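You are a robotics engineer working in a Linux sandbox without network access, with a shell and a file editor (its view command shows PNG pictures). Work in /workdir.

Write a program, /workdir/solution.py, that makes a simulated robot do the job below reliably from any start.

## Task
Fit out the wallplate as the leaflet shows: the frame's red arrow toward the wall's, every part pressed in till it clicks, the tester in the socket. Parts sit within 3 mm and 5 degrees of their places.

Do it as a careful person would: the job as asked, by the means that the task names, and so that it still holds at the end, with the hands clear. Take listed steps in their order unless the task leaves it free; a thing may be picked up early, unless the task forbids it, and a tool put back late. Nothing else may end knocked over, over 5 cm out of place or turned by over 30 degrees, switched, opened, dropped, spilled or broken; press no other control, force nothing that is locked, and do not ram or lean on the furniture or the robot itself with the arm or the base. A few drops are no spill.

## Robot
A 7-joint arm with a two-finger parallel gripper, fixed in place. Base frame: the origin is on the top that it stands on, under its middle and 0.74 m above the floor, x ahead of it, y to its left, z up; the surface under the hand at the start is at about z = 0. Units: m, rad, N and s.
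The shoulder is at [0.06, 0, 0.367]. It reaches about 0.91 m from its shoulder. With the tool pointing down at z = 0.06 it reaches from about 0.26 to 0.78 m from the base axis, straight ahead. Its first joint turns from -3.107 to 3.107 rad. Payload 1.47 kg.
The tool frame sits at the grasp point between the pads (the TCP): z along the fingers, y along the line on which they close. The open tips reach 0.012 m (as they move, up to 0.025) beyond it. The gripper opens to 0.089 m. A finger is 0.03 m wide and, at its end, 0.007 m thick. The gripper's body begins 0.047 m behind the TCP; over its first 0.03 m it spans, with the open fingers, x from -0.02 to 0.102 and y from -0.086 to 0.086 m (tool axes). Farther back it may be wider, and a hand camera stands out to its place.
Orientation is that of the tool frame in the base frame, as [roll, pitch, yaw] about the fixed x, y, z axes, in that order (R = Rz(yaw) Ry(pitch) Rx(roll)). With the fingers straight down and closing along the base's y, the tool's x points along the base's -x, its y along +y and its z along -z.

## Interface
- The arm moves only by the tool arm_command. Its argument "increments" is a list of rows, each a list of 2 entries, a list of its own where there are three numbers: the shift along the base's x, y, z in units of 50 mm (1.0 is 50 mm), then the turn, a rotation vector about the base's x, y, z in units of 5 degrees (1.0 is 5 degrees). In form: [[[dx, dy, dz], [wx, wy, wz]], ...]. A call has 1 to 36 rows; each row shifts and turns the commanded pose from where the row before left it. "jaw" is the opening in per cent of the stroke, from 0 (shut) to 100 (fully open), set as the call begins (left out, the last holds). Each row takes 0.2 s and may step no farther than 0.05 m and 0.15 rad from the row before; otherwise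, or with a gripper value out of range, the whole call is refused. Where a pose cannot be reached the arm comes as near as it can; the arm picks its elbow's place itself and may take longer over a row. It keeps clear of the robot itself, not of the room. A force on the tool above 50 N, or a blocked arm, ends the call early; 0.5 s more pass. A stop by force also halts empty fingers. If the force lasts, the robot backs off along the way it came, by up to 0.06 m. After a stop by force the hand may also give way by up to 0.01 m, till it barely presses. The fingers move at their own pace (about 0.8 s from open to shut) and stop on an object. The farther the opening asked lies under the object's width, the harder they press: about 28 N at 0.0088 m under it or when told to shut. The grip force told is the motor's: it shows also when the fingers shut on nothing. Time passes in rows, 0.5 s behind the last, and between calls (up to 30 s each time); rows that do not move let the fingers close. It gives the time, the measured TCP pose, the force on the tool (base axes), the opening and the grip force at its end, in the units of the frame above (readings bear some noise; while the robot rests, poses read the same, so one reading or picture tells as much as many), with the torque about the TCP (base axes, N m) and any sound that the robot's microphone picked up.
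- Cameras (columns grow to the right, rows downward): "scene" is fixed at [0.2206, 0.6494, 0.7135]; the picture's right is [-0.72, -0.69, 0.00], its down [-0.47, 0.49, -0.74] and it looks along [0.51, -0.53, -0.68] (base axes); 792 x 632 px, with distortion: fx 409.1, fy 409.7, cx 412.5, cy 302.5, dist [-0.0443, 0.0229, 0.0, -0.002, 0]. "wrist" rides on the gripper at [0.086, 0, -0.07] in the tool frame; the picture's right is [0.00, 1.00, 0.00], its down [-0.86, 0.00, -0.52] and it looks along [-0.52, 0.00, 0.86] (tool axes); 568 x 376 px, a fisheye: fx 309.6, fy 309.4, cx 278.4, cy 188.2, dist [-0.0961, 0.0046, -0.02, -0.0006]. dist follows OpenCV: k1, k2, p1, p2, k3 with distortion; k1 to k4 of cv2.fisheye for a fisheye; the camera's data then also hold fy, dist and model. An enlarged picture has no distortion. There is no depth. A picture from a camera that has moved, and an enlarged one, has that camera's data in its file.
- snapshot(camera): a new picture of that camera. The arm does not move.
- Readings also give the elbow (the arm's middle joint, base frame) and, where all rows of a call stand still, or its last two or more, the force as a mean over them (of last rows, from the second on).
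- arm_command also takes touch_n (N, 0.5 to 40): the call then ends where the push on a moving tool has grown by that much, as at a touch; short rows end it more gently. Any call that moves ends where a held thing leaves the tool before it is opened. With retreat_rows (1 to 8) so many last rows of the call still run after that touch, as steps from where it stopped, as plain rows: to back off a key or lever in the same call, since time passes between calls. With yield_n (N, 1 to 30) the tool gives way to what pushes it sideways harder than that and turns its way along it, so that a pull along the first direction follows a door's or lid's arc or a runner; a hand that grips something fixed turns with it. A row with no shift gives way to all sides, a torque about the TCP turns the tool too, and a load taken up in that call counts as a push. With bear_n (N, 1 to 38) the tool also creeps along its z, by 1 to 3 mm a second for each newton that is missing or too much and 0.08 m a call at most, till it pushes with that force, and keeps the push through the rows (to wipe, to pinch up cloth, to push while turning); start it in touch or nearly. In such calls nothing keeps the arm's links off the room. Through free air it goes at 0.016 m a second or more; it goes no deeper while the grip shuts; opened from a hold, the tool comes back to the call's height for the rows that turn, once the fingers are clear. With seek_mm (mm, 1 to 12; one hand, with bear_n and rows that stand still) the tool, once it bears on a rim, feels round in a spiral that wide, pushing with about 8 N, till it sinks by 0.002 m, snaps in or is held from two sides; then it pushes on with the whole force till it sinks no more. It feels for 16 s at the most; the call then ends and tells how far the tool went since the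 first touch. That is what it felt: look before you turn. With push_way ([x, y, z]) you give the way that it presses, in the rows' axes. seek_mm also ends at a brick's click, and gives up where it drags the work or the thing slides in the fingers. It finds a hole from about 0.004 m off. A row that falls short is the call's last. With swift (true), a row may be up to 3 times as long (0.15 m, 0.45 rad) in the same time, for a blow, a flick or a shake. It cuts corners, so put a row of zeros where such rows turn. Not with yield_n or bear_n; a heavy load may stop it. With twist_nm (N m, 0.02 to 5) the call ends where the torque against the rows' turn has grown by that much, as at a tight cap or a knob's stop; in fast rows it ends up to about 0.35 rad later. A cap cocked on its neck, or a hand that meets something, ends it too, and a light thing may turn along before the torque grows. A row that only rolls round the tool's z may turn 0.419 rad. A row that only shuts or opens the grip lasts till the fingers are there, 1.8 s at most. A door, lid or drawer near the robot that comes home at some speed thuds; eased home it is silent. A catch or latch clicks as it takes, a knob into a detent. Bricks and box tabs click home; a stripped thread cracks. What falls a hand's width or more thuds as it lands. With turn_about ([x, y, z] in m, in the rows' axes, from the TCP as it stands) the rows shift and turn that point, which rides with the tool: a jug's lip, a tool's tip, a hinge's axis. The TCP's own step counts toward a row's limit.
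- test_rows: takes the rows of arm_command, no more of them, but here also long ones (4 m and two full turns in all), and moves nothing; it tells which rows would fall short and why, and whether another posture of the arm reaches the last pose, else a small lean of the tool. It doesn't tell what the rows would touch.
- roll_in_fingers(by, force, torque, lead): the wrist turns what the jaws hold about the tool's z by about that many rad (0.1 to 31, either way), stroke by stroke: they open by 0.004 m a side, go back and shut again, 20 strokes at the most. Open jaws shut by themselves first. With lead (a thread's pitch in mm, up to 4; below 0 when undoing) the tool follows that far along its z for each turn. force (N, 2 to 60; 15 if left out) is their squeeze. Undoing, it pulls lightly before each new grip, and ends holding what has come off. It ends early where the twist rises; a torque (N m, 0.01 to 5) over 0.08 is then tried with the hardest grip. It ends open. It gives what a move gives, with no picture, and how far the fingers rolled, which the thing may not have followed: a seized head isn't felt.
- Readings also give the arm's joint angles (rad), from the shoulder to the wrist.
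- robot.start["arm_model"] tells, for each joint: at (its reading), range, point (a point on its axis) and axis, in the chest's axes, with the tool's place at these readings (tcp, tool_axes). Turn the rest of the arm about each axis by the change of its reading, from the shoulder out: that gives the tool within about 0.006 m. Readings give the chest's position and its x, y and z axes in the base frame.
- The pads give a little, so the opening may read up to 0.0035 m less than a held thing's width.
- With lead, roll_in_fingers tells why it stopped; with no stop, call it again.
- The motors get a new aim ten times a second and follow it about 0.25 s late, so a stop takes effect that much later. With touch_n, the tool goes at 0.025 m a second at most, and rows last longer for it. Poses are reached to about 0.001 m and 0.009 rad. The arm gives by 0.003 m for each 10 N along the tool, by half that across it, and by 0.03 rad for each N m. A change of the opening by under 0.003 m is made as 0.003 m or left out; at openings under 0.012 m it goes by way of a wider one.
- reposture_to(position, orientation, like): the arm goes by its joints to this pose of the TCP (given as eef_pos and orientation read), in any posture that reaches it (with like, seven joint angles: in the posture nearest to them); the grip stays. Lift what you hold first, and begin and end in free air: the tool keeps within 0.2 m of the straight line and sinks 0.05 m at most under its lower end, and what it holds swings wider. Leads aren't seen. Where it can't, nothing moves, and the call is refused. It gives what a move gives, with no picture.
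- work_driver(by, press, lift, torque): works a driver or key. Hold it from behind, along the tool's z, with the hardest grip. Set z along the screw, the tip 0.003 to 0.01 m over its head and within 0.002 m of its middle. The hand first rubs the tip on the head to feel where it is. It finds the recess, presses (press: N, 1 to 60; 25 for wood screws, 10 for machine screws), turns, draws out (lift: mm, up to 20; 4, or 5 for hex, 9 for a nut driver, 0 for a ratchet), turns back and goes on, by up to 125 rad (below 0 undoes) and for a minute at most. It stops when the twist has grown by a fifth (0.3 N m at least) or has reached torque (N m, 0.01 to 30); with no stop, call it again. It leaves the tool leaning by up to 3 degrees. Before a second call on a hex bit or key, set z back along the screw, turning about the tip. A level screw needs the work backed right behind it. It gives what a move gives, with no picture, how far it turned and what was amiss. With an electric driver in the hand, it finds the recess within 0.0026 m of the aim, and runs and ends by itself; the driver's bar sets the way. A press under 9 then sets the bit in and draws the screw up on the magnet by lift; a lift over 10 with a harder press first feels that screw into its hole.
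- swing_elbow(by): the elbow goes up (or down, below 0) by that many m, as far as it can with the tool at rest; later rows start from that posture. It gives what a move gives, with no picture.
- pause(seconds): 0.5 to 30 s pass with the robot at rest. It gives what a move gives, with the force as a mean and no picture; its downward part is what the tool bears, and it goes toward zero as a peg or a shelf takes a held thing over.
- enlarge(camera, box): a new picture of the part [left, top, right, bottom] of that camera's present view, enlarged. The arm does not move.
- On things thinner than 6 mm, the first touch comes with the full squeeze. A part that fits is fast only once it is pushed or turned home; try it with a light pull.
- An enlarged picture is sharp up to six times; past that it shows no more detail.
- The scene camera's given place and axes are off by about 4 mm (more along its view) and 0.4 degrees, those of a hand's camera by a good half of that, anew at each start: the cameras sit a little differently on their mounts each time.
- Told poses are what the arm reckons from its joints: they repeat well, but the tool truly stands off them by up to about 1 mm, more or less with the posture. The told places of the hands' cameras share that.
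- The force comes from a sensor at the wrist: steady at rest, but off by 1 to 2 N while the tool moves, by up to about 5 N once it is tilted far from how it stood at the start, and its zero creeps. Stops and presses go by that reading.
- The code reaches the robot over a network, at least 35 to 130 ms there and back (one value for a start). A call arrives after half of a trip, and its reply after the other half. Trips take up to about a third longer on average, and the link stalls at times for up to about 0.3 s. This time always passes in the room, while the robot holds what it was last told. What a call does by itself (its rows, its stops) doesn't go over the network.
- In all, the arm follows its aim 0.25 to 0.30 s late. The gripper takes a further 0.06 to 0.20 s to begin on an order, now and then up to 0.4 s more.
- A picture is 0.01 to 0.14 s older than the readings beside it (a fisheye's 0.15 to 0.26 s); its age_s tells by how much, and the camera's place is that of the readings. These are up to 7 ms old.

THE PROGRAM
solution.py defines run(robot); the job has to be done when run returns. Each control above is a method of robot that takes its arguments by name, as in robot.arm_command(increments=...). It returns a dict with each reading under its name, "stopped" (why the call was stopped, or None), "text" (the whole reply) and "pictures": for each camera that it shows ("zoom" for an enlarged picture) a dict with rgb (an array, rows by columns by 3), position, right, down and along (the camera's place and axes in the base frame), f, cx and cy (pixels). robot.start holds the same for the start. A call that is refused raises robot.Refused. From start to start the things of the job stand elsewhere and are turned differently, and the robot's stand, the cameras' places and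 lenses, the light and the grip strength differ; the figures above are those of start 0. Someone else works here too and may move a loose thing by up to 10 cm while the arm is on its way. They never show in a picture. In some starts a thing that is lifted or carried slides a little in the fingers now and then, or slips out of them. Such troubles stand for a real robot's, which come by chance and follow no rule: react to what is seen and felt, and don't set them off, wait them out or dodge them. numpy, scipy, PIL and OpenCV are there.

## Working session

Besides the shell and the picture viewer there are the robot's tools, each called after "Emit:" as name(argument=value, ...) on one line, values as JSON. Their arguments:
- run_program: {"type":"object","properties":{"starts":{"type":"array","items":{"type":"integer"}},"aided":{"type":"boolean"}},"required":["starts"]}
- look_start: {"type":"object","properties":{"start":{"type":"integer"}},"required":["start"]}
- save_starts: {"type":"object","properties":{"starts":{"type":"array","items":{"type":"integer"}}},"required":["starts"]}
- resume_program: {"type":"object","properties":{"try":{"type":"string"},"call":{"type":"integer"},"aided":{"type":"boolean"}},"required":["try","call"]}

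Start 0 reads:
t: 0.0
eef_pos: [0.4535, -0.0937, 0.3305]
orientation: [3.141, 0.0, -3.14]
contact_force: [0.0, 0.0, 0.0]
moment: [0.0, 0.0, 0.0]
grip_width: 0.0888
grasp_force: 0.0
joint angles: [-1.784, -0.939, 1.175, 2.19, 0.845, 1.482, 2.21]
elbow: [0.1549, 0.209, 0.556]
chest position: [-0.0, 0.0, 0.367]
chest axes: [[1.0, 0.0004, 0.0], [-0.0004, 1.0, 0.0], [0.0, 0.0, 1.0]]
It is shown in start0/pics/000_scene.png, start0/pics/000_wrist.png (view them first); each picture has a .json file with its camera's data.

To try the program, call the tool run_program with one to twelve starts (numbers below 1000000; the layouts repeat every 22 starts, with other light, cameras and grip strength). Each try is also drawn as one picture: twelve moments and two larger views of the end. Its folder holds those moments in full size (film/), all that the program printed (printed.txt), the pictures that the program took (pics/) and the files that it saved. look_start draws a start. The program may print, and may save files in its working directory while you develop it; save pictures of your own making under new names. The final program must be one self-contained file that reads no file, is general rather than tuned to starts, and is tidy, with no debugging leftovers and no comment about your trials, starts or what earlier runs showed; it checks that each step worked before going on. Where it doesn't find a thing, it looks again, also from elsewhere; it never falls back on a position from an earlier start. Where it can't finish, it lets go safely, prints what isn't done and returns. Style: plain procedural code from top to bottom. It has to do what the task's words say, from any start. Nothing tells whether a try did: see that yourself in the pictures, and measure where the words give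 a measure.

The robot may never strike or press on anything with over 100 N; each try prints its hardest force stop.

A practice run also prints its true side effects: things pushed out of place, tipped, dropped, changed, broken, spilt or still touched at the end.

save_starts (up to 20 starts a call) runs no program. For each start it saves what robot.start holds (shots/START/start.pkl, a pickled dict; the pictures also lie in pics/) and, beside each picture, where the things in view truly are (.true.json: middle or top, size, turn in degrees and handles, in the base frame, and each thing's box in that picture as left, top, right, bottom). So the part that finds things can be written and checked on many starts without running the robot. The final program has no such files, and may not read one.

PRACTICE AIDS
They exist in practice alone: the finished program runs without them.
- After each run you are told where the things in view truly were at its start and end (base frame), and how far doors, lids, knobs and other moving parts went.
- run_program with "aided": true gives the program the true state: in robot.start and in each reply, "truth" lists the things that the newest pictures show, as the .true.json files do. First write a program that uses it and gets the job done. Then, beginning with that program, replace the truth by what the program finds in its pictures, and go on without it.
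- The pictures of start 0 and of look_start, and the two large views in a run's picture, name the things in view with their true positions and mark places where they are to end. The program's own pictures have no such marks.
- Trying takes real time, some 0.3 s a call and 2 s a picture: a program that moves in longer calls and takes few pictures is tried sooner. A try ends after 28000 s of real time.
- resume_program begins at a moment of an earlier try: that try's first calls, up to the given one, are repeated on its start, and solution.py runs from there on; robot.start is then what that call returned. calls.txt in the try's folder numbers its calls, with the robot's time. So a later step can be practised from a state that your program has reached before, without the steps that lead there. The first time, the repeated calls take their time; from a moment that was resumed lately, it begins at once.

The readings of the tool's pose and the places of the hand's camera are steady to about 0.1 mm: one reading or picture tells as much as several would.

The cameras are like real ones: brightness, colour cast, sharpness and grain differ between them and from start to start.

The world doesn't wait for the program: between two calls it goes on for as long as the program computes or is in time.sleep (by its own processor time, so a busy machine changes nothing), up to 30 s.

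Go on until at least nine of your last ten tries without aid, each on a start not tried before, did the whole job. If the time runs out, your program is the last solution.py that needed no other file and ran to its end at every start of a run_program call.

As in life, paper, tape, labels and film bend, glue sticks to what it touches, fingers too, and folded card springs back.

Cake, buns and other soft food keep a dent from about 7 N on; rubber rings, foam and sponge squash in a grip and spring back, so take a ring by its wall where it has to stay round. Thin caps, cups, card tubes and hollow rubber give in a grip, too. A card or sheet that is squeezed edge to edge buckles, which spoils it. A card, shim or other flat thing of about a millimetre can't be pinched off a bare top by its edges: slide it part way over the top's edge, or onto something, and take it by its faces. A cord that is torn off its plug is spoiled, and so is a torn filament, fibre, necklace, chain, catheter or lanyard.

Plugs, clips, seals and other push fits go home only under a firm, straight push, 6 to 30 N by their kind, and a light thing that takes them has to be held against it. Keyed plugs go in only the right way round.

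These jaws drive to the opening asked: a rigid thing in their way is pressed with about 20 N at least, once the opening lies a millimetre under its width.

```bash
cd /workdir && ls -laR . | head -50 && cat start0/pics/*.json
```

```text
.:
total 16
drwxr-xr-x  4 agent agent 4096 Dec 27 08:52 .
drwxr-xr-x 22 root  root  4096 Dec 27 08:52 ..
drwxr-xr-x  2 agent agent 4096 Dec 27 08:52 pics
drwxr-xr-x  3 agent agent 4096 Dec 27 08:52 start0

./pics:
total 8
drwxr-xr-x 2 agent agent 4096 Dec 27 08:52 .
drwxr-xr-x 4 agent agent 4096 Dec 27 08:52 ..

./start0:
total 12
drwxr-xr-x 3 agent agent 4096 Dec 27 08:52 .
drwxr-xr-x 4 agent agent 4096 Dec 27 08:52 ..
drwxr-xr-x 2 agent agent 4096 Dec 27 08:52 pics

./start0/pics:
total 1140
drwxr-xr-x 2 agent agent   4096 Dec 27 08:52 .
drwxr-xr-x 3 agent agent   4096 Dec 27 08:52 ..
-rw-r--r-- 1 agent agent    274 Jan  1  1970 000_scene.json
-rw-r--r-- 1 agent agent 797689 Jan  1  1970 000_scene.png
-rw-r--r-- 1 agent agent    272 Jan  1  1970 000_wrist.json
-rw-r--r-- 1 agent agent 350557 Jan  1  1970 000_wrist.png
{"position": [0.2206, 0.6494, 0.7135], "right": [-0.7243, -0.6895, 0.0], "down": [-0.4657, 0.4892, -0.7374], "along": [0.5084, -0.5341, -0.6755], "f": 409.1, "cx": 412.5, "cy": 302.5, "fy": 409.7, "dist": [-0.0443, 0.0229, 0.0, -0.002, 0], "model": "radial", "age_s": 0.072}{"position": [0.3676, -0.0936, 0.4012], "right": [-0.0018, 1.0, 0.0006], "down": [0.8558, 0.0012, 0.5173], "along": [0.5173, 0.0014, -0.8558], "f": 309.6, "cx": 278.4, "cy": 188.2, "fy": 309.4, "dist": [-0.0961, 0.0046, -0.02, -0.0006], "model": "fisheye", "age_s": 0.155}
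```

View /workdir/start0/pics/000_scene.png

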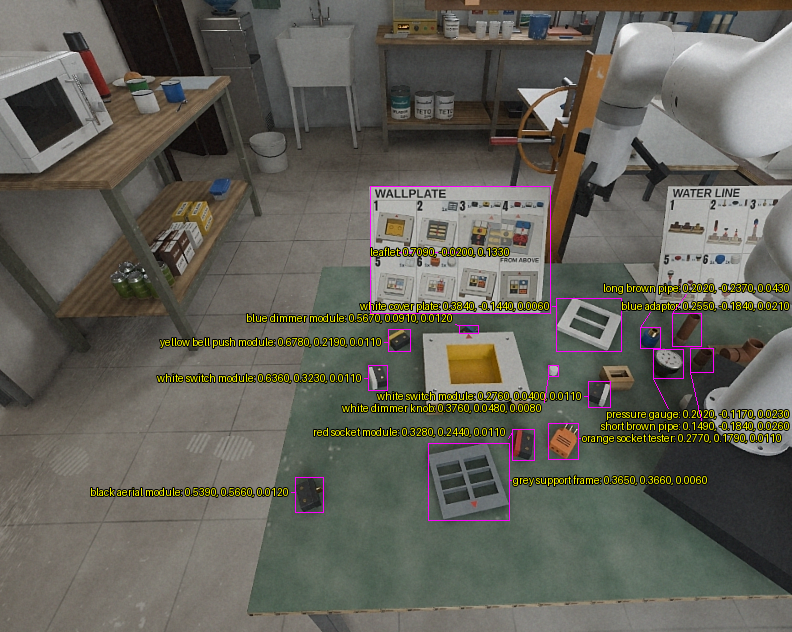

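View /workdir/start0/pics/000_wrist.png

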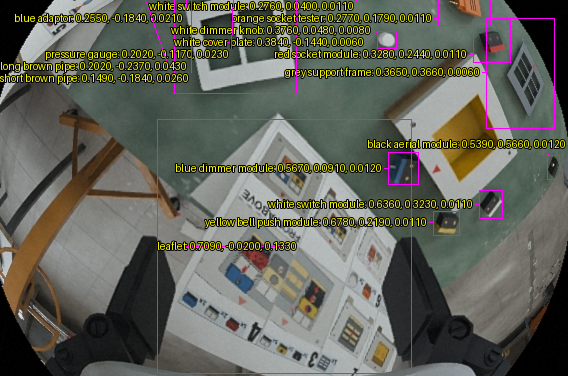

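Emit:
save_starts(starts=[0,1,2,3,4,5,6,7,8,9,10,11,12,13,14,15,16,17,18,19])

```text
shots/0: start.pkl, pics/000_scene.true.json, pics/000_wrist.true.json
shots/1: start.pkl, pics/000_scene.true.json, pics/000_wrist.true.json
shots/2: start.pkl, pics/000_scene.true.json, pics/000_wrist.true.json
shots/3: start.pkl, pics/000_scene.true.json, pics/000_wrist.true.json
shots/4: start.pkl, pics/000_scene.true.json, pics/000_wrist.true.json
shots/5: start.pkl, pics/000_scene.true.json, pics/000_wrist.true.json
shots/6: start.pkl, pics/000_scene.true.json, pics/000_wrist.true.json
shots/7: start.pkl, pics/000_scene.true.json, pics/000_wrist.true.json
shots/8: start.pkl, pics/000_scene.true.json, pics/000_wrist.true.json
shots/9: start.pkl, pics/000_scene.true.json, pics/000_wrist.true.json
shots/10: start.pkl, pics/000_scene.true.json, pics/000_wrist.true.json
shots/11: start.pkl, pics/000_scene.true.json, pics/000_wrist.true.json
shots/12: start.pkl, pics/000_scene.true.json, pics/000_wrist.true.json
shots/13: start.pkl, pics/000_scene.true.json, pics/000_wrist.true.json
shots/14: start.pkl, pics/000_scene.true.json, pics/000_wrist.true.json
shots/15: start.pkl, pics/000_scene.true.json, pics/000_wrist.true.json
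shots/16: start.pkl, pics/000_scene.true.json, pics/000_wrist.true.json
shots/17: start.pkl, pics/000_scene.true.json, pics/000_wrist.true.json
shots/18: start.pkl, pics/000_scene.true.json, pics/000_wrist.true.json
shots/19: start.pkl, pics/000_scene.true.json, pics/000_wrist.true.json
```

Emit:
look_start(start=1)

```text
t: 0.0
eef_pos: [0.2646, 0.2861, 0.2948]
orientation: [3.142, 0.0, -3.14]
contact_force: [0.0, 0.0, 0.0]
moment: [0.0, 0.0, 0.0]
grip_width: 0.0888
grasp_force: 0.1
joint angles: [0.813, -0.367, 0.129, 2.498, 0.054, 1.007, -2.239]
elbow: [0.0163, -0.036, 0.6589]
chest position: [-0.0001, -0.0002, 0.367]
chest axes: [[1.0, 0.0004, 0.0], [-0.0004, 1.0, 0.0], [0.0, 0.0, 1.0]]
pictures: runs/002_start1/pics/000_scene.png, runs/002_start1/pics/000_wrist.png
```

```bash
cd /workdir && ls shots/0 shots/0/pics && cat shots/0/pics/000_scene.true.json && python3 -c "
import pickle
d=pickle.load(open('shots/0/start.pkl','rb'))
for k,v in d.items():
    if k=='pictures':
        for c,p in v.items():
            print(c,{a:(b.shape if hasattr(b,'shape') and a=='rgb' else b) for a,b in p.items()})
    else: print(k,repr(v))
"; nproc; free -g; python3 -c "import cv2,scipy,numpy;print(cv2.__version__,scipy.__version__,numpy.__version__)"; pip list 2>/dev/null
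```

```text
shots/0:
pics
start.pkl

shots/0/pics:
000_scene.json
000_scene.png
000_scene.true.json
000_wrist.json
000_wrist.png
000_wrist.true.json
{"time_s": 0.0, "things": [{"name": "grey support frame", "centre": [0.365, 0.366, 0.006], "size": [0.112, 0.112, 0.012], "yaw": 55.0, "tilt": 0, "foot_top_z": [0.0, 0.013], "box": [428, 443, 509, 520]}, {"name": "white switch module", "centre": [0.636, 0.323, 0.011], "size": [0.047, 0.024, 0.03], "yaw": 151.0, "tilt": 85, "foot_top_z": [-0.002, 0.024], "box": [368, 365, 387, 390]}, {"name": "white switch module", "centre": [0.276, 0.04, 0.011], "size": [0.047, 0.024, 0.03], "yaw": -78.0, "tilt": 85, "foot_top_z": [-0.002, 0.024], "box": [588, 381, 610, 407]}, {"name": "blue dimmer module", "centre": [0.567, 0.091, 0.012], "size": [0.047, 0.024, 0.041], "yaw": -8.0, "tilt": 85, "foot_top_z": [-0.002, 0.025], "box": [459, 325, 478, 333]}, {"name": "yellow bell push module", "centre": [0.678, 0.219, 0.011], "size": [0.047, 0.024, 0.032], "yaw": 82.0, "tilt": 85, "foot_top_z": [-0.002, 0.024], "box": [388, 329, 410, 351]}, {"name": "black aerial module", "centre": [0.539, 0.566, 0.012], "size": [0.047, 0.024, 0.04], "yaw": -22.0, "tilt": 85, "foot_top_z": [-0.002, 0.025], "box": [295, 477, 323, 512]}, {"name": "red socket module", "centre": [0.328, 0.244, 0.011], "size": [0.047, 0.024, 0.03], "yaw": 116.0, "tilt": 85, "foot_top_z": [-0.002, 0.024], "box": [512, 429, 534, 460]}, {"name": "white cover plate", "centre": [0.384, -0.144, 0.006], "size": [0.124, 0.124, 0.011], "yaw": -81.0, "tilt": 0, "foot_top_z": [0.0, 0.011], "box": [556, 298, 621, 351]}, {"name": "white dimmer knob", "centre": [0.376, 0.048, 0.008], "size": [0.02, 0.02, 0.015], "yaw": 77.0, "tilt": 0, "foot_top_z": [0.0, 0.015], "box": [548, 365, 558, 376]}, {"name":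 "orange socket tester", "centre": [0.277, 0.179, 0.011], "size": [0.038, 0.022, 0.065], "yaw": -176.0, "tilt": 90, "foot_top_z": [0.0, 0.022], "box": [548, 423, 578, 459]}, {"name": "leaflet", "centre": [0.709, -0.02, 0.133], "size": [0.42, 0.193, 0.265], "yaw": -137.0, "tilt": 0, "foot_top_z": [0.0, 0.265], "box": [370, 186, 550, 313]}, {"name": "blue adaptor", "centre": [0.255, -0.184, 0.021], "size": [0.034, 0.034, 0.043], "yaw": -135.0, "tilt": 0, "foot_top_z": [0.0, 0.043], "box": [640, 327, 660, 348]}, {"name": "pressure gauge", "centre": [0.202, -0.117, 0.023], "size": [0.053, 0.053, 0.046], "yaw": -135.0, "tilt": 0, "foot_top_z": [0.0, 0.046], "box": [653, 349, 683, 378]}, {"name": "long brown pipe", "centre": [0.202, -0.237, 0.043], "size": [0.025, 0.025, 0.085], "yaw": -135.0, "tilt": 0, "foot_top_z": [0.0, 0.085], "box": [672, 313, 701, 346]}, {"name": "short brown pipe", "centre": [0.149, -0.184, 0.026], "size": [0.025, 0.025, 0.052], "yaw": -135.0, "tilt": 0, "foot_top_z": [0.0, 0.052], "box": [690, 348, 713, 372]}]}stopped None
text 't: 0.0\neef_pos: [0.4535, -0.0937, 0.3305]\norientation: [3.141, 0.0, -3.14]\ncontact_force: [0.0, 0.0, 0.0]\nmoment: [0.0, 0.0, 0.0]\ngrip_width: 0.0888\ngrasp_force: 0.0\njoint angles: [-1.784, -0.939, 1.175, 2.19, 0.845, 1.482, 2.21]\nelbow: [0.1549, 0.209, 0.556]\nchest position: [-0.0, 0.0, 0.367]\nchest axes: [[1.0, 0.0004, 0.0], [-0.0004, 1.0, 0.0], [0.0, 0.0, 1.0]]'
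t 0.0
eef_pos [0.4535, -0.0937, 0.3305]
orientation [3.141, 0.0, -3.14]
contact_force [0.0, 0.0, 0.0]
moment [0.0, 0.0, 0.0]
grip_width 0.0888
grasp_force 0.0
joint angles [-1.784, -0.939, 1.175, 2.19, 0.845, 1.482, 2.21]
elbow [0.1549, 0.209, 0.556]
chest position [-0.0, 0.0, 0.367]
chest axes [[1.0, 0.0004, 0.0], [-0.0004, 1.0, 0.0], [0.0, 0.0, 1.0]]
scene {'position': array([0.2206, 0.6494, 0.7135]), 'right': array([-0.7243, -0.6895,  0.    ]), 'down': array([-0.4657,  0.4892, -0.7374]), 'along': array([ 0.5084, -0.5341, -0.6755]), 'f': 409.1, 'cx': 412.5, 'cy': 302.5, 'fy': 409.7, 'dist': array([-0.0443,  0.0229,  0.    , -0.002 ,  0.    ]), 'model': 'radial', 'age_s': 0.072, 'rgb': (632, 792, 3)}
wrist {'position': array([ 0.3676, -0.0936,  0.4012]), 'right': array([-1.8e-03,  1.0e+00,  6.0e-04]), 'down': array([0.8558, 0.0012, 0.5173]), 'along': array([ 0.5173,  0.0014, -0.8558]), 'f': 309.6, 'cx': 278.4, 'cy': 188.2, 'fy': 309.4, 'dist': array([-0.0961,  0.0046, -0.02  , -0.0006]), 'model': 'fisheye', 'age_s': 0.155, 'rgb': (376, 568, 3)}
arm_model {'at': [-1.78338, -0.93969, 1.17391, 2.18969, 0.84474, 1.48231, 2.21028], 'range': [[-3.05433, 3.05433], [-2.02458, 2.05949], [-3.05433, 3.05433], [-0.05236, 3.15905], [-3.05433, 3.05433], [-1.65806, 3.10669], [-3.05433, 3.05433]], 'point': [[0.06, 0.0, 0.0], [0.06, 0.0, 0.0], [0.1099, 0.2312, 0.1729], [0.1547, 0.2093, 0.1893], [0.408, -0.033, 0.2104], [0.408, -0.033, 0.2104], [0.4536, -0.0938, 0.1134]], 'axis': [[0.0, 0.0, 1.0], [0.9775, -0.211, 0.0], [0.1704, 0.7892, 0.5901], [0.4928, 0.4504, -0.7446], [0.5962, -0.798, -0.0881], [0.8011, 0.5985, 0.0005], [0.0005, 0.0002, -1.0]], 'slides': [False, False, False, False, False, False, False], 'tcp': [0.4537, -0.0938, -0.0364], 'tool_axes': [[-1.0, -0.0021, -0.0005], [-0.0021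, 1.0, 0.0002], [0.0005, 0.0002, -1.0]]}
2
               total        used        free      shared  buff/cache   available
Mem:               3           0           3           0           0           3
Swap:              0           0           0
4.12.0 1.16.1 2.3.5
```

View /workdir/runs/002_start1/pics/000_scene.png

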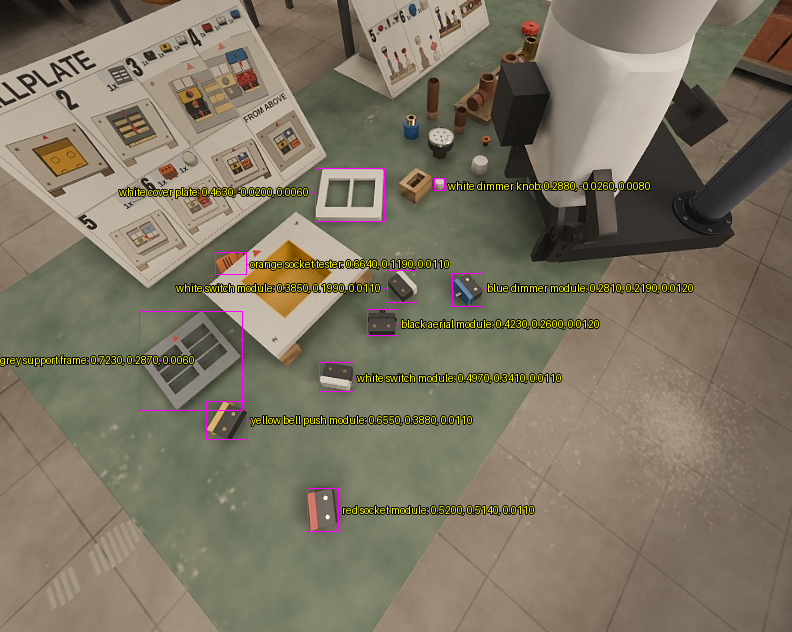

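View /workdir/runs/002_start1/pics/000_wrist.png

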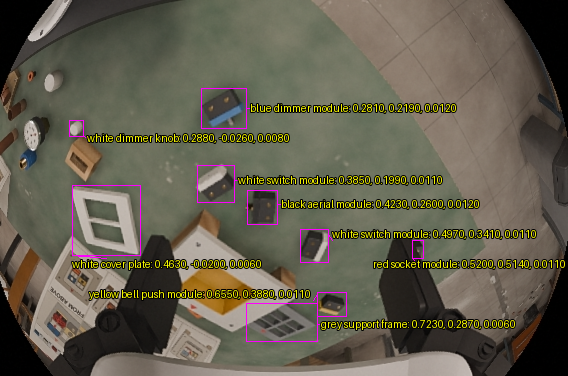

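```bash
cd /workdir && mkdir -p tmp && cat > sheet.py <<'E'
import cv2,sys,numpy as np
def sheet(files,out,cols,scale=1.0,labels=None):
    ims=[cv2.imread(f) if isinstance(f,str) else f for f in files]
    ims=[cv2.resize(i,None,fx=scale,fy=scale,interpolation=cv2.INTER_AREA if scale<1 else cv2.INTER_CUBIC) for i in ims]
    h=max(i.shape[0] for i in ims);w=max(i.shape[1] for i in ims)
    rows=(len(ims)+cols-1)//cols
    S=np.zeros((rows*h,cols*w,3),np.uint8)
    for k,i in enumerate(ims):
        r,c=divmod(k,cols);S[r*h:r*h+i.shape[0],c*w:c*w+i.shape[1]]=i
        if labels: cv2.putText(S,str(labels[k]),(c*w+4,r*h+18),0,0.6,(0,255,255),2)
    cv2.imwrite(out,S)
E
python3 -c "
from sheet import *
sheet([f'shots/{i}/pics/000_scene.png' for i in range(0,6)],'tmp/s0.png',3,0.85,list(range(6)))
sheet([f'shots/{i}/pics/000_scene.png' for i in range(6,12)],'tmp/s1.png',3,0.85,list(range(6,12)))
sheet([f'shots/{i}/pics/000_scene.png' for i in range(12,20)],'tmp/s2.png',3,0.85,list(range(12,20)))
import json,pickle
for i in range(20):
    d=pickle.load(open(f'shots/{i}/start.pkl','rb'))
    p=d['pictures']['scene'];w=d['pictures']['wrist']
    print(i,d['eef_pos'],p['position'],p['along'],p['f'],p['rgb'].shape,w['f'],w['rgb'].shape,w['model'],d['chest position'])
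    T={}
    for c in ('scene','wrist'):
        for t in json.load(open(f'shots/{i}/pics/000_{c}.true.json'))['things']:
            T[(t['name'],tuple(t['centre']))]=t
    for t in T.values(): print('    ',t['name'],t['centre'],t['yaw'],t['tilt'],t['size'] if i<1 or 'leaf' in t['name'] else '')
" | head -330
```

```text
0 [0.4535, -0.0937, 0.3305] [0.2206 0.6494 0.7135] [ 0.5084 -0.5341 -0.6755] 409.1 (632, 792, 3) 309.6 (376, 568, 3) fisheye [-0.0, 0.0, 0.367]
     grey support frame [0.365, 0.366, 0.006] 55.0 0 [0.112, 0.112, 0.012]
     white switch module [0.636, 0.323, 0.011] 151.0 85 [0.047, 0.024, 0.03]
     white switch module [0.276, 0.04, 0.011] -78.0 85 [0.047, 0.024, 0.03]
     blue dimmer module [0.567, 0.091, 0.012] -8.0 85 [0.047, 0.024, 0.041]
     yellow bell push module [0.678, 0.219, 0.011] 82.0 85 [0.047, 0.024, 0.032]
     black aerial module [0.539, 0.566, 0.012] -22.0 85 [0.047, 0.024, 0.04]
     red socket module [0.328, 0.244, 0.011] 116.0 85 [0.047, 0.024, 0.03]
     white cover plate [0.384, -0.144, 0.006] -81.0 0 [0.124, 0.124, 0.011]
     white dimmer knob [0.376, 0.048, 0.008] 77.0 0 [0.02, 0.02, 0.015]
     orange socket tester [0.277, 0.179, 0.011] -176.0 90 [0.038, 0.022, 0.065]
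     leaflet [0.709, -0.02, 0.133] -137.0 0 [0.42, 0.193, 0.265]
     blue adaptor [0.255, -0.184, 0.021] -135.0 0 [0.034, 0.034, 0.043]
     pressure gauge [0.202, -0.117, 0.023] -135.0 0 [0.053, 0.053, 0.046]
     long brown pipe [0.202, -0.237, 0.043] -135.0 0 [0.025, 0.025, 0.085]
     short brown pipe [0.149, -0.184, 0.026] -135.0 0 [0.025, 0.025, 0.052]
1 [0.2646, 0.2861, 0.2948] [0.4    0.4995 0.5527] [-0.046  -0.4297 -0.9018] 361.2 (632, 792, 3) 309.6 (376, 568, 3) fisheye [-0.0001, -0.0002, 0.367]
     grey support frame [0.723, 0.287, 0.006] -140.0 0 
     white switch module [0.497, 0.341, 0.011] 164.0 85 
     white switch module [0.385, 0.199, 0.011] -57.0 85 
     blue dimmer module [0.281, 0.219, 0.012] 117.0 85 
     yellow bell push module [0.655, 0.388, 0.011] 62.0 85 
     black aerial module [0.423, 0.26, 0.012] -6.0 85 
     red socket module [0.52, 0.514, 0.011] 96.0 85 
     white cover plate [0.463, -0.02, 0.006] -7.0 0 
     white dimmer knob [0.288, -0.026, 0.008] 3.0 0 
     orange socket tester [0.664, 0.119, 0.011] 116.0 90 
2 [0.463, -0.0108, 0.2857] [0.0507 0.4996 0.7133] [ 0.5337 -0.2848 -0.7963] 423.8 (632, 792, 3) 309.6 (376, 568, 3) fisheye [-0.0, -0.0002, 0.3672]
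     grey support frame [0.62, 0.236, 0.006] -12.0 0 
     white switch module [0.288, 0.211, 0.011] 81.0 85 
     white switch module [0.248, 0.255, 0.011] 49.0 85 
     blue dimmer module [0.368, -0.045, 0.012] 27.0 85 
     yellow bell push module [0.518, 0.387, 0.011] 101.0 85 
     black aerial module [0.529, 0.035, 0.012] -105.0 85 
     red socket module [0.333, 0.348, 0.011] -138.0 85 
     white cover plate [0.303, -0.149, 0.006] 48.0 0 
     white dimmer knob [0.206, 0.109, 0.008] 27.0 0 
     orange socket tester [0.258, -0.016, 0.011] -173.0 90 
     leaflet [0.644, -0.079, 0.133] -132.0 0 [0.42, 0.193, 0.265]
3 [0.183, -0.4664, 0.3282] [ 0.3998 -0.4993  0.7133] [-0.1334  0.5573 -0.8195] 333.0 (632, 792, 3) 309.6 (376, 568, 3) fisheye [-0.0001, -0.0001, 0.367]
     grey support frame [0.651, -0.277, 0.006] 15.0 0 
     white switch module [0.589, -0.401, 0.011] 61.0 85 
     white switch module [0.406, -0.41, 0.011] -102.0 85 
     blue dimmer module [0.336, -0.185, 0.012] 109.0 85 
     yellow bell push module [0.659, -0.149, 0.011] -28.0 85 
     black aerial module [0.565, -0.114, 0.012] -156.0 85 
     red socket module [0.77, -0.388, 0.011] -108.0 85 
     white cover plate [0.21, -0.369, 0.006] -82.0 0 
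     white dimmer knob [0.2, -0.125, 0.008] -107.0 0 
     orange socket tester [0.478, -0.289, 0.015] -108.0 90 
     blue adaptor [0.05, -0.36, 0.021] -180.0 0 
     long brown pipe [-0.025, -0.36, 0.043] -180.0 0 
     pressure gauge [0.06, -0.275, 0.023] -180.0 0 
     leaflet [0.48, -0.564, 0.133] -180.0 0 [0.42, 0.193, 0.265]
     short brown pipe [-0.025, -0.285, 0.026] -180.0 0 
     white test cap [0.045, -0.185, 0.013] -180.0 0 
4 [0.4466, -0.1484, 0.3017] [0.0514 0.4994 0.713 ] [ 0.7158 -0.2839 -0.638 ] 319.8 (632, 792, 3) 309.6 (376, 568, 3) fisheye [-0.0001, -0.0001, 0.3669]
     grey support frame [0.69, 0.291, 0.006] -127.0 0 
     white switch module [0.645, 0.087, 0.011] 177.0 85 
     white switch module [0.389, -0.072, 0.011] 85.0 85 
     blue dimmer module [0.456, -0.032, 0.012] -84.0 85 
     yellow bell push module [0.818, 0.312, 0.011] 54.0 85 
     black aerial module [0.584, 0.444, 0.012] 114.0 85 
     red socket module [0.493, 0.362, 0.011] -27.0 85 
     white cover plate [0.387, 0.314, 0.006] -37.0 0 
     white dimmer knob [0.416, 0.025, 0.008] 22.0 0 
     orange socket tester [0.32, 0.137, 0.011] 22.0 90 
     blue adaptor [0.29, -0.219, 0.021] -135.0 0 
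     pressure gauge [0.237, -0.152, 0.023] -135.0 0 
     long brown pipe [0.237, -0.272, 0.043] -135.0 0 
     leaflet [0.751, -0.048, 0.133] -135.0 0 [0.42, 0.193, 0.265]
     short brown pipe [0.184, -0.219, 0.026] -135.0 0 
     white test cap [0.163, -0.099, 0.013] -135.0 0 
5 [0.3822, 0.0849, 0.3662] [0.2207 0.4993 0.5535] [ 0.5588 -0.5317 -0.6364] 376.6 (632, 792, 3) 309.6 (376, 568, 3) fisheye [-0.0, -0.0, 0.367]
     grey support frame [0.694, 0.255, 0.006] -54.0 0 
     white switch module [0.6, 0.37, 0.011] 167.0 85 
     white switch module [0.419, 0.237, 0.011] -13.0 85 
     blue dimmer module [0.192, 0.18, 0.012] -5.0 85 
     yellow bell push module [0.519, 0.255, 0.011] 141.0 85 
     black aerial module [0.483, 0.432, 0.012] -166.0 85 
     red socket module [0.557, 0.496, 0.011] -83.0 85 
     white cover plate [0.387, -0.107, 0.006] -41.0 0 
     white dimmer knob [0.607, 0.015, 0.008] 97.0 0 
     orange socket tester [0.314, -0.018, 0.011] -16.0 90 
6 [0.4615, -0.0347, 0.3244] [0.0509 0.4996 0.5534] [ 0.7005 -0.298  -0.6485] 357.3 (632, 792, 3) 309.6 (376, 568, 3) fisheye [0.0001, 0.0, 0.3668]
     grey support frame [0.684, 0.371, 0.006] 144.0 0 
     white switch module [0.648, 0.056, 0.011] -6.0 85 
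     white switch module [0.231, -0.011, 0.011] 122.0 85 
     blue dimmer module [0.383, 0.232, 0.012] -75.0 85 
     yellow bell push module [0.824, 0.273, 0.011] -71.0 85 
     black aerial module [0.477, 0.361, 0.012] -85.0 85 
     red socket module [0.583, 0.312, 0.011] 178.0 85 
     white cover plate [0.453, -0.037, 0.006] -117.0 0 
     white dimmer knob [0.323, -0.08, 0.008] -53.0 0 
     orange socket tester [0.316, 0.065, 0.011] 176.0 90 
     leaflet [0.734, -0.061, 0.133] -136.0 0 [0.42, 0.193, 0.265]
     pressure gauge [0.237, -0.152, 0.023] -135.0 0 
     blue adaptor [0.29, -0.219, 0.021] -135.0 0 
     long brown pipe [0.237, -0.272, 0.043] -135.0 0 
     white test cap [0.163, -0.099, 0.013] -135.0 0 
     short brown pipe [0.184, -0.219, 0.026] -135.0 0 
7 [0.4741, 0.2466, 0.2617] [0.2207 0.6494 0.5535] [ 0.5678 -0.5153 -0.642 ] 435.1 (632, 792, 3) 309.6 (376, 568, 3) fisheye [0.0001, -0.0001, 0.367]
     grey support frame [0.684, 0.297, 0.006] -141.0 0 
     white switch module [0.534, 0.557, 0.011] -163.0 85 
     white switch module [0.287, 0.128, 0.011] -98.0 85 
     blue dimmer module [0.357, 0.233, 0.012] -128.0 85 
     yellow bell push module [0.663, 0.43, 0.011] 133.0 85 
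     black aerial module [0.547, 0.442, 0.012] -129.0 85 
     red socket module [0.651, 0.135, 0.011] 0.0 85 
     white cover plate [0.409, -0.026, 0.006] -110.0 0 
     white dimmer knob [0.358, -0.158, 0.008] 180.0 0 
     orange socket tester [0.421, 0.302, 0.011] 127.0 90 
     leaflet [0.703, -0.024, 0.133] -135.0 0 [0.42, 0.193, 0.265]
8 [0.4497, 0.1098, 0.3058] [0.2201 0.6492 0.7134] [ 0.0664 -0.6616 -0.7469] 413.3 (632, 792, 3) 309.6 (376, 568, 3) fisheye [0.0, 0.0001, 0.367]
     grey support frame [0.774, 0.251, 0.006] -49.0 0 
     white switch module [0.742, 0.373, 0.011] 167.0 85 
     white switch module [0.508, 0.037, 0.011] -29.0 85 
     blue dimmer module [0.45, 0.317, 0.012] -53.0 85 
     yellow bell push module [0.644, 0.289, 0.011] -52.0 85 
     black aerial module [0.641, 0.386, 0.012] -60.0 85 
     red socket module [0.406, 0.376, 0.011] 108.0 85 
     white cover plate [0.402, -0.079, 0.006] 146.0 0 
     white dimmer knob [0.387, 0.094, 0.008] -75.0 0 
     orange socket tester [0.38, 0.213, 0.011] -59.0 90 
     pressure gauge [0.272, -0.117, 0.023] -135.0 0 
     leaflet [0.791, -0.002, 0.133] -136.0 0 [0.42, 0.193, 0.265]
     white test cap [0.198, -0.064, 0.013] -135.0 0 
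     blue adaptor [0.325, -0.184, 0.021] -135.0 0 
9 [0.4579, -0.0081, 0.3636] [ 0.4004 -0.6492  0.7134] [ 0.3229  0.5802 -0.7478] 389.1 (632, 792, 3) 309.6 (376, 568, 3) fisheye [0.0, 0.0, 0.3671]
     grey support frame [0.359, 0.228, 0.006] -18.0 0 
     white switch module [0.547, 0.426, 0.011] 83.0 85 
     white switch module [0.571, 0.031, 0.011] 147.0 85 
     blue dimmer module [0.274, 0.106, 0.012] 89.0 85 
     yellow bell push module [0.621, 0.244, 0.011] 129.0 85 
     black aerial module [0.698, 0.207, 0.012] -168.0 85 
     red socket module [0.668, 0.082, 0.011] 11.0 85 
     white cover plate [0.374, -0.156, 0.006] -48.0 0 
     white dimmer knob [0.565, -0.048, 0.008] 51.0 0 
     orange socket tester [0.399, -0.009, 0.011] -122.0 90 
     leaflet [0.703, -0.094, 0.133] -135.0 0 [0.42, 0.193, 0.265]
10 [0.4847, -0.2024, 0.2735] [ 0.4001 -0.4994  0.5532] [ 0.056   0.5001 -0.8642] 366.9 (632, 792, 3) 309.6 (376, 568, 3) fisheye [-0.0001, 0.0001, 0.3671]
     grey support frame [0.591, -0.333, 0.006] -158.0 0 
     white switch module [0.643, -0.067, 0.011] -161.0 85 
     white switch module [0.197, -0.146, 0.011] -140.0 85 
     blue dimmer module [0.347, -0.391, 0.012] 99.0 85 
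     yellow bell push module [0.707, -0.399, 0.011] 20.0 85 
     black aerial module [0.467, -0.16, 0.012] 22.0 85 
     red socket module [0.314, -0.116, 0.011] 54.0 85 
     white cover plate [0.114, -0.379, 0.006] 86.0 0 
     white dimmer knob [0.235, -0.279, 0.008] 83.0 0 
     orange socket tester [0.413, -0.062, 0.011] -4.0 90 
     leaflet [0.409, -0.546, 0.133] 178.0 0 [0.42, 0.193, 0.265]
11 [0.4489, -0.1642, 0.3589] [0.0509 0.4994 0.5536] [ 0.7052 -0.4566 -0.5424] 440.8 (632, 792, 3) 309.6 (376, 568, 3) fisheye [-0.0002, -0.0, 0.3669]
     grey support frame [0.553, 0.316, 0.006] 39.0 0 
     white switch module [0.717, 0.284, 0.011] 156.0 85 
     white switch module [0.267, 0.155, 0.011] -30.0 85 
     blue dimmer module [0.335, 0.05, 0.012] -93.0 85 
     yellow bell push module [0.686, 0.186, 0.011] -29.0 85 
     black aerial module [0.592, 0.048, 0.012] 33.0 85 
     red socket module [0.754, 0.217, 0.011] -178.0 85 
     white cover plate [0.41, -0.137, 0.006] -34.0 0 
     white dimmer knob [0.372, -0.02, 0.008] 42.0 0 
     orange socket tester [0.47, 0.103, 0.015] -144.0 90 
     leaflet [0.707, -0.104, 0.133] -135.0 0 [0.42, 0.193, 0.265]
     blue adaptor [0.255, -0.254, 0.021] -135.0 0 
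     pressure gauge [0.202, -0.187, 0.023] -135.0 0 
     long brown pipe [0.202, -0.308, 0.043] -135.0 0 
12 [0.354, -0.2318, 0.3119] [ 0.0506 -0.4996  0.7132] [ 0.4612  0.3334 -0.8223] 332.5 (632, 792, 3) 309.6 (376, 568, 3) fisheye [-0.0001, -0.0002, 0.3669]
     grey support frame [0.573, -0.289, 0.006] -151.0 0 
     white switch module [0.469, -0.107, 0.011] -14.0 85 
     white switch module [0.283, -0.081, 0.011] -111.0 85 
     blue dimmer module [0.389, -0.163, 0.012] -38.0 85 
     yellow bell push module [0.686, -0.444, 0.011] 116.0 85 
     black aerial module [0.558, -0.038, 0.012] 77.0 85 
     red socket module [0.372, -0.398, 0.011] 147.0 85 
     white cover plate [0.17, -0.338, 0.006] 173.0 0 
     white dimmer knob [0.326, -0.14, 0.008] 144.0 0 
     orange socket tester [0.037, -0.184, 0.011] 1.0 90 
     leaflet [0.418, -0.55, 0.133] -178.0 0 [0.42, 0.193, 0.265]
13 [0.4272, -0.1352, 0.3143] [0.0508 0.6491 0.5539] [ 0.6397 -0.7146 -0.2831] 343.3 (632, 792, 3) 309.6 (376, 568, 3) fisheye [-0.0001, -0.0, 0.367]
     grey support frame [0.667, 0.198, 0.006] -43.0 0 
     white switch module [0.69, 0.332, 0.011] -125.0 85 
     white switch module [0.399, -0.051, 0.011] 75.0 85 
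     blue dimmer module [0.432, 0.315, 0.012] 136.0 85 
     yellow bell push module [0.47, 0.263, 0.011] 45.0 85 
     black aerial module [0.562, 0.454, 0.012] -40.0 85 
     red socket module [0.603, 0.278, 0.011] -155.0 85 
     white cover plate [0.328, -0.154, 0.006] -42.0 0 
     white dimmer knob [0.345, -0.018, 0.008] -4.0 0 
     orange socket tester [0.317, 0.058, 0.011] 23.0 90 
     leaflet [0.633, -0.15, 0.133] -138.0 0 [0.42, 0.193, 0.265]
     blue adaptor [0.255, -0.254, 0.021] -135.0 0 
     pressure gauge [0.202, -0.187, 0.023] -135.0 0 
     long brown pipe [0.202, -0.308, 0.043] -135.0 0 
     short brown pipe [0.149, -0.254, 0.026] -135.0 0 
     white test cap [0.127, -0.134, 0.013] -135.0 0 
14 [0.5017, 0.1163, 0.2649] [0.2207 0.6493 0.5535] [ 0.5502 -0.5412 -0.6359] 339.5 (632, 792, 3) 309.6 (376, 568, 3) fisheye [0.0001, 0.0001, 0.367]
     grey support frame [0.732, 0.196, 0.006] -23.0 0 
     white switch module [0.735, 0.389, 0.011] 33.0 85 
     white switch module [0.271, 0.061, 0.011] 162.0 85 
     blue dimmer module [0.365, 0.268, 0.012] -99.0 85 
     yellow bell push module [0.634, 0.419, 0.011] 158.0 85 
     black aerial module [0.622, 0.27, 0.012] 105.0 85 
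     red socket module [0.442, 0.284, 0.011] 143.0 85 
     white cover plate [0.412, -0.084, 0.006] -123.0 0 
     white dimmer knob [0.35, 0.086, 0.008] 34.0 0 
     orange socket tester [0.19, -0.008, 0.011] -5.0 90 
     leaflet [0.745, -0.057, 0.133] -135.0 0 [0.42, 0.193, 0.265]
     pressure gauge [0.237, -0.152, 0.023] -135.0 0 
15 [0.1851, 0.3081, 0.3168] [0.4    0.6492 0.5534] [-0.0313 -0.7148 -0.6987] 389.4 (632, 792, 3) 309.6 (376, 568, 3) fisheye [-0.0001, 0.0, 0.367]
     grey support frame [0.819, 0.329, 0.006] 99.0 0 
     white switch module [0.569, 0.484, 0.011] -50.0 85 
     white switch module [0.382, 0.272, 0.011] 111.0 85 
     blue dimmer module [0.258, 0.099, 0.012] 38.0 85 
     yellow bell push module [0.488, 0.44, 0.011] -54.0 85 
     black aerial module [0.438, 0.346, 0.012] -165.0 85 
     red socket module [0.696, 0.446, 0.011] 52.0 85 
     white cover plate [0.505, -0.025, 0.006] -130.0 0 
     white dimmer knob [0.448, 0.241, 0.008] 90.0 0 
     orange socket tester [0.435, 0.09, 0.011] 170.0 90 
16 [0.4462, 0.011, 0.3205] [0.0506 0.4993 0.7134] [ 0.51   -0.5513 -0.6603] 411.8 (632, 792, 3) 309.6 (376, 568, 3) fisheye [0.0, 0.0001, 0.367]
     grey support frame [0.686, 0.26, 0.006] 119.0 0 
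     white switch module [0.582, 0.402, 0.011] 87.0 85 
     white switch module [0.563, -0.003, 0.011] 31.0 85 
     blue dimmer module [0.375, 0.206, 0.012] 163.0 85 
     yellow bell push module [0.635, 0.07, 0.011] 76.0 85 
     black aerial module [0.484, 0.362, 0.012] 45.0 85 
     red socket module [0.774, 0.333, 0.011] 42.0 85 
     white cover plate [0.385, -0.117, 0.006] 40.0 0 
     white dimmer knob [0.294, 0.098, 0.008] 32.0 0 
     orange socket tester [0.332, 0.27, 0.011] 155.0 90 
     leaflet [0.739, -0.047, 0.133] -135.0 0 [0.42, 0.193, 0.265]
     pressure gauge [0.237, -0.152, 0.023] -135.0 0 
     blue adaptor [0.29, -0.219, 0.021] -135.0 0 
     white test cap [0.163, -0.099, 0.013] -135.0 0 
     long brown pipe [0.237, -0.272, 0.043] -135.0 0 
17 [0.3669, 0.1385, 0.3282] [0.2207 0.6494 0.5535] [ 0.6036 -0.4441 -0.6622] 344.0 (632, 792, 3) 309.6 (376, 568, 3) fisheye [-0.0002, -0.0002, 0.3671]
     grey support frame [0.703, 0.21, 0.006] -71.0 0 
     white switch module [0.722, 0.365, 0.011] 120.0 85 
     white switch module [0.408, 0.095, 0.011] 15.0 85 
     blue dimmer module [0.227, 0.082, 0.012] -177.0 85 
     yellow bell push module [0.808, 0.271, 0.011] 109.0 85 
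     black aerial module [0.609, 0.281, 0.012] -114.0 85 
     red socket module [0.41, 0.375, 0.011] 15.0 85 
     white cover plate [0.471, -0.154, 0.006] -110.0 0 
     white dimmer knob [0.392, 0.19, 0.008] 64.0 0 
     orange socket tester [0.604, 0.055, 0.011] 63.0 90 
     pressure gauge [0.237, -0.152, 0.023] -135.0 0 
     white test cap [0.163, -0.099, 0.013] -135.0 0 
18 [0.3801, 0.2564, 0.2588] [ 0.4004 -0.4992  0.7134] [ 0.3155  0.6382 -0.7022] 390.6 (632, 792, 3) 309.6 (376, 568, 3) fisheye [-0.0, 0.0001, 0.3669]
     grey support frame [0.476, 0.387, 0.006] 89.0 0 
     white switch module [0.36, 0.22, 0.011] 47.0 85 
     white switch module [0.285, -0.192, 0.011] 162.0 85 
     blue dimmer module [0.23, 0.153, 0.012] -38.0 85 
     yellow bell push module [0.596, 0.266, 0.011] -132.0 85 
     black aerial module [0.613, 0.138, 0.012] 11.0 85 
     red socket module [0.271, 0.284, 0.011] 24.0 85 
     white cover plate [0.331, -0.047, 0.006] -31.0 0 
     white dimmer knob [0.278, 0.072, 0.008] 25.0 0 
     orange socket tester [0.164, 0.05, 0.011] -40.0 90 
     leaflet [0.673, -0.02, 0.133] -133.0 0 [0.42, 0.193, 0.265]
19 [0.4752, 0.1435, 0.3595] [ 0.0504 -0.4992  0.7135] [ 0.3257  0.6461 -0.6903] 404.2 (632, 792, 3) 309.6 (376, 568, 3) fisheye [-0.0001, -0.0, 0.367]
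     grey support frame [0.74, 0.343, 0.006] 48.0 0 
     white switch module [0.64, 0.403, 0.011] 94.0 85 
     white switch module [0.341, -0.074, 0.011] 42.0 85 
     blue dimmer module [0.327, 0.221, 0.012] 40.0 85 
     yellow bell push module [0.781, 0.238, 0.011] -55.0 85 
     black aerial module [0.486, 0.482, 0.012] 74.0 85 
     red socket module [0.481, 0.364, 0.011] -94.0 85 
     white cover plate [0.509, -0.033, 0.006] 39.0 0 
     white dimmer knob [0.385, 0.281, 0.008] -20.0 0 
     orange socket tester [0.373, 0.05, 0.011] 171.0 90 
     leaflet [0.788, -0.011, 0.133] -135.0 0 [0.42, 0.193, 0.265]
```

View /workdir/tmp/s0.png

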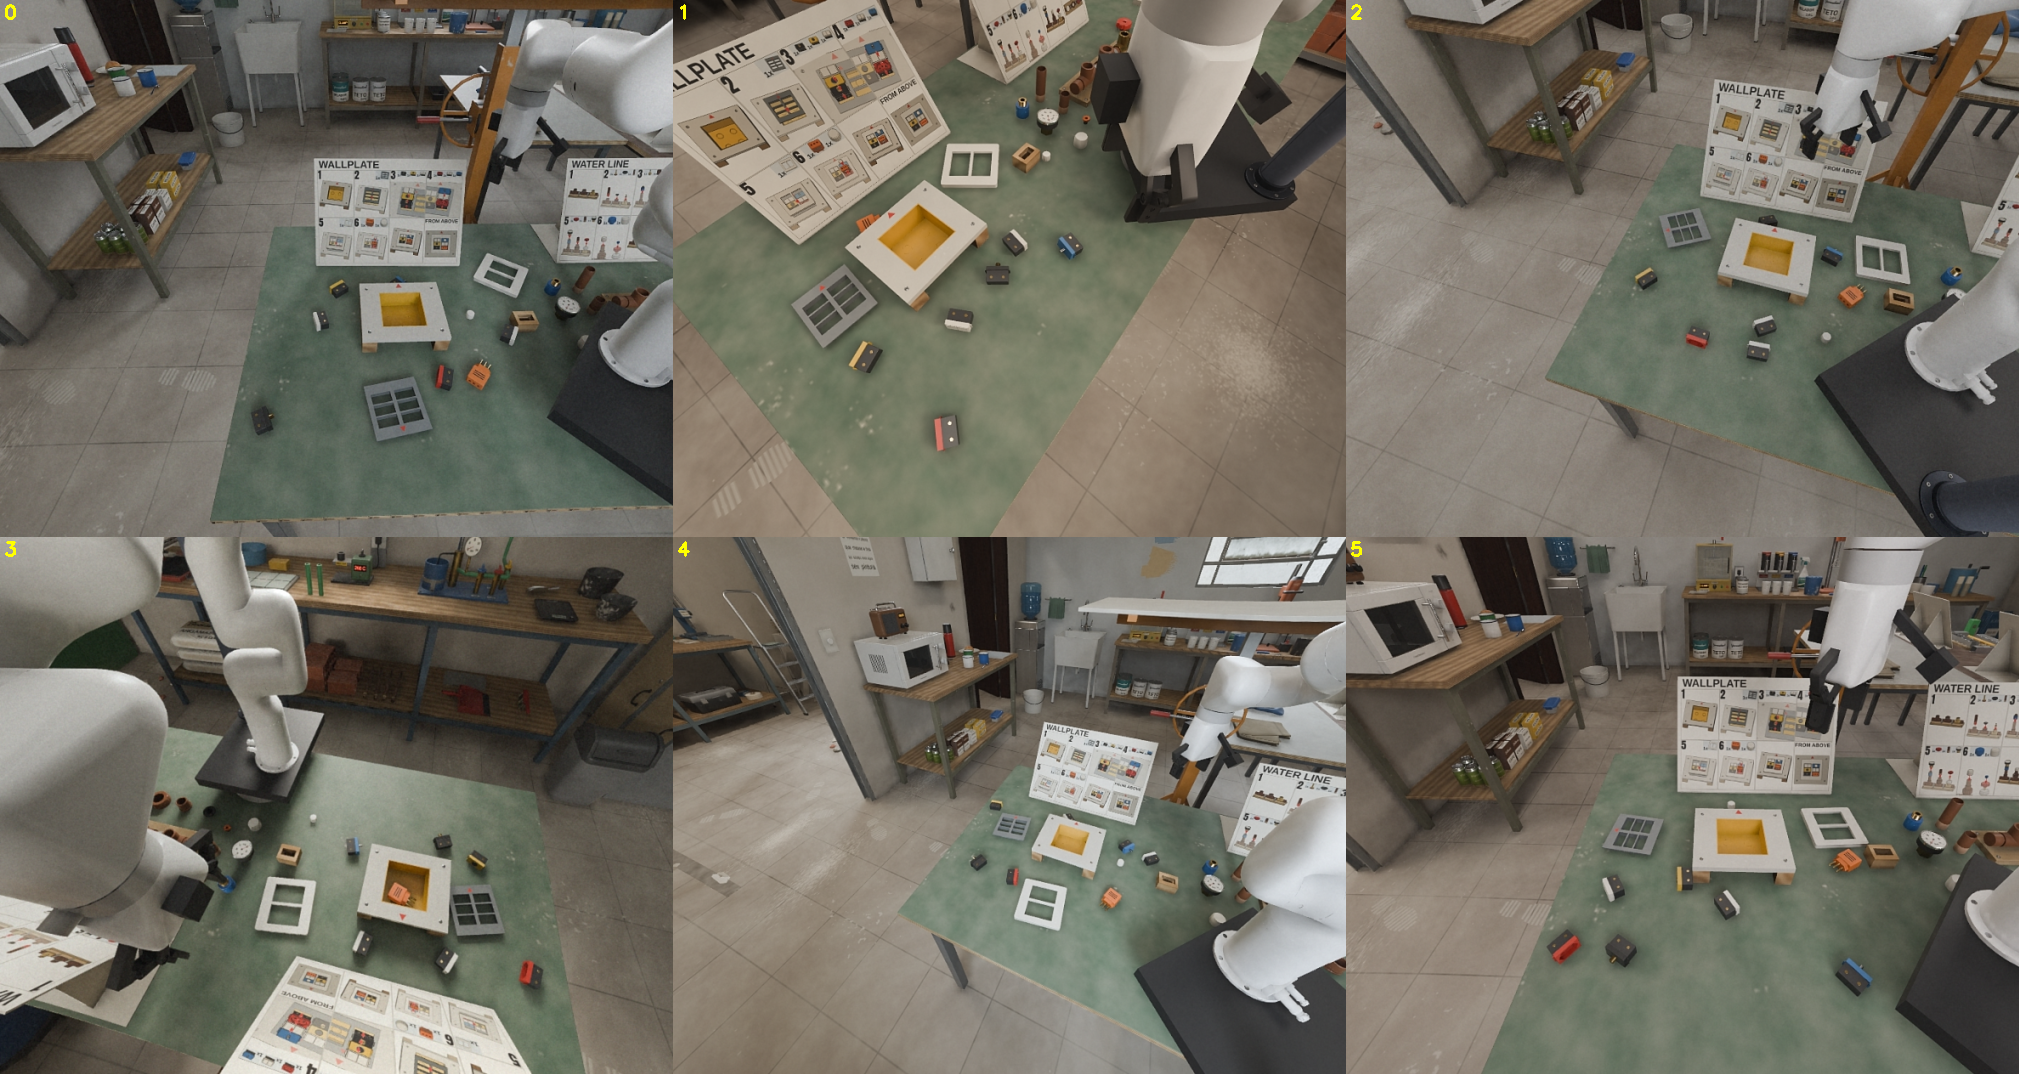

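Emit:
save_starts(starts=[20,21,22,23,44])

```text
shots/20: start.pkl, pics/000_scene.true.json, pics/000_wrist.true.json
shots/21: start.pkl, pics/000_scene.true.json, pics/000_wrist.true.json
shots/22: start.pkl, pics/000_scene.true.json, pics/000_wrist.true.json
shots/23: start.pkl, pics/000_scene.true.json, pics/000_wrist.true.json
shots/44: start.pkl, pics/000_scene.true.json, pics/000_wrist.true.json
```

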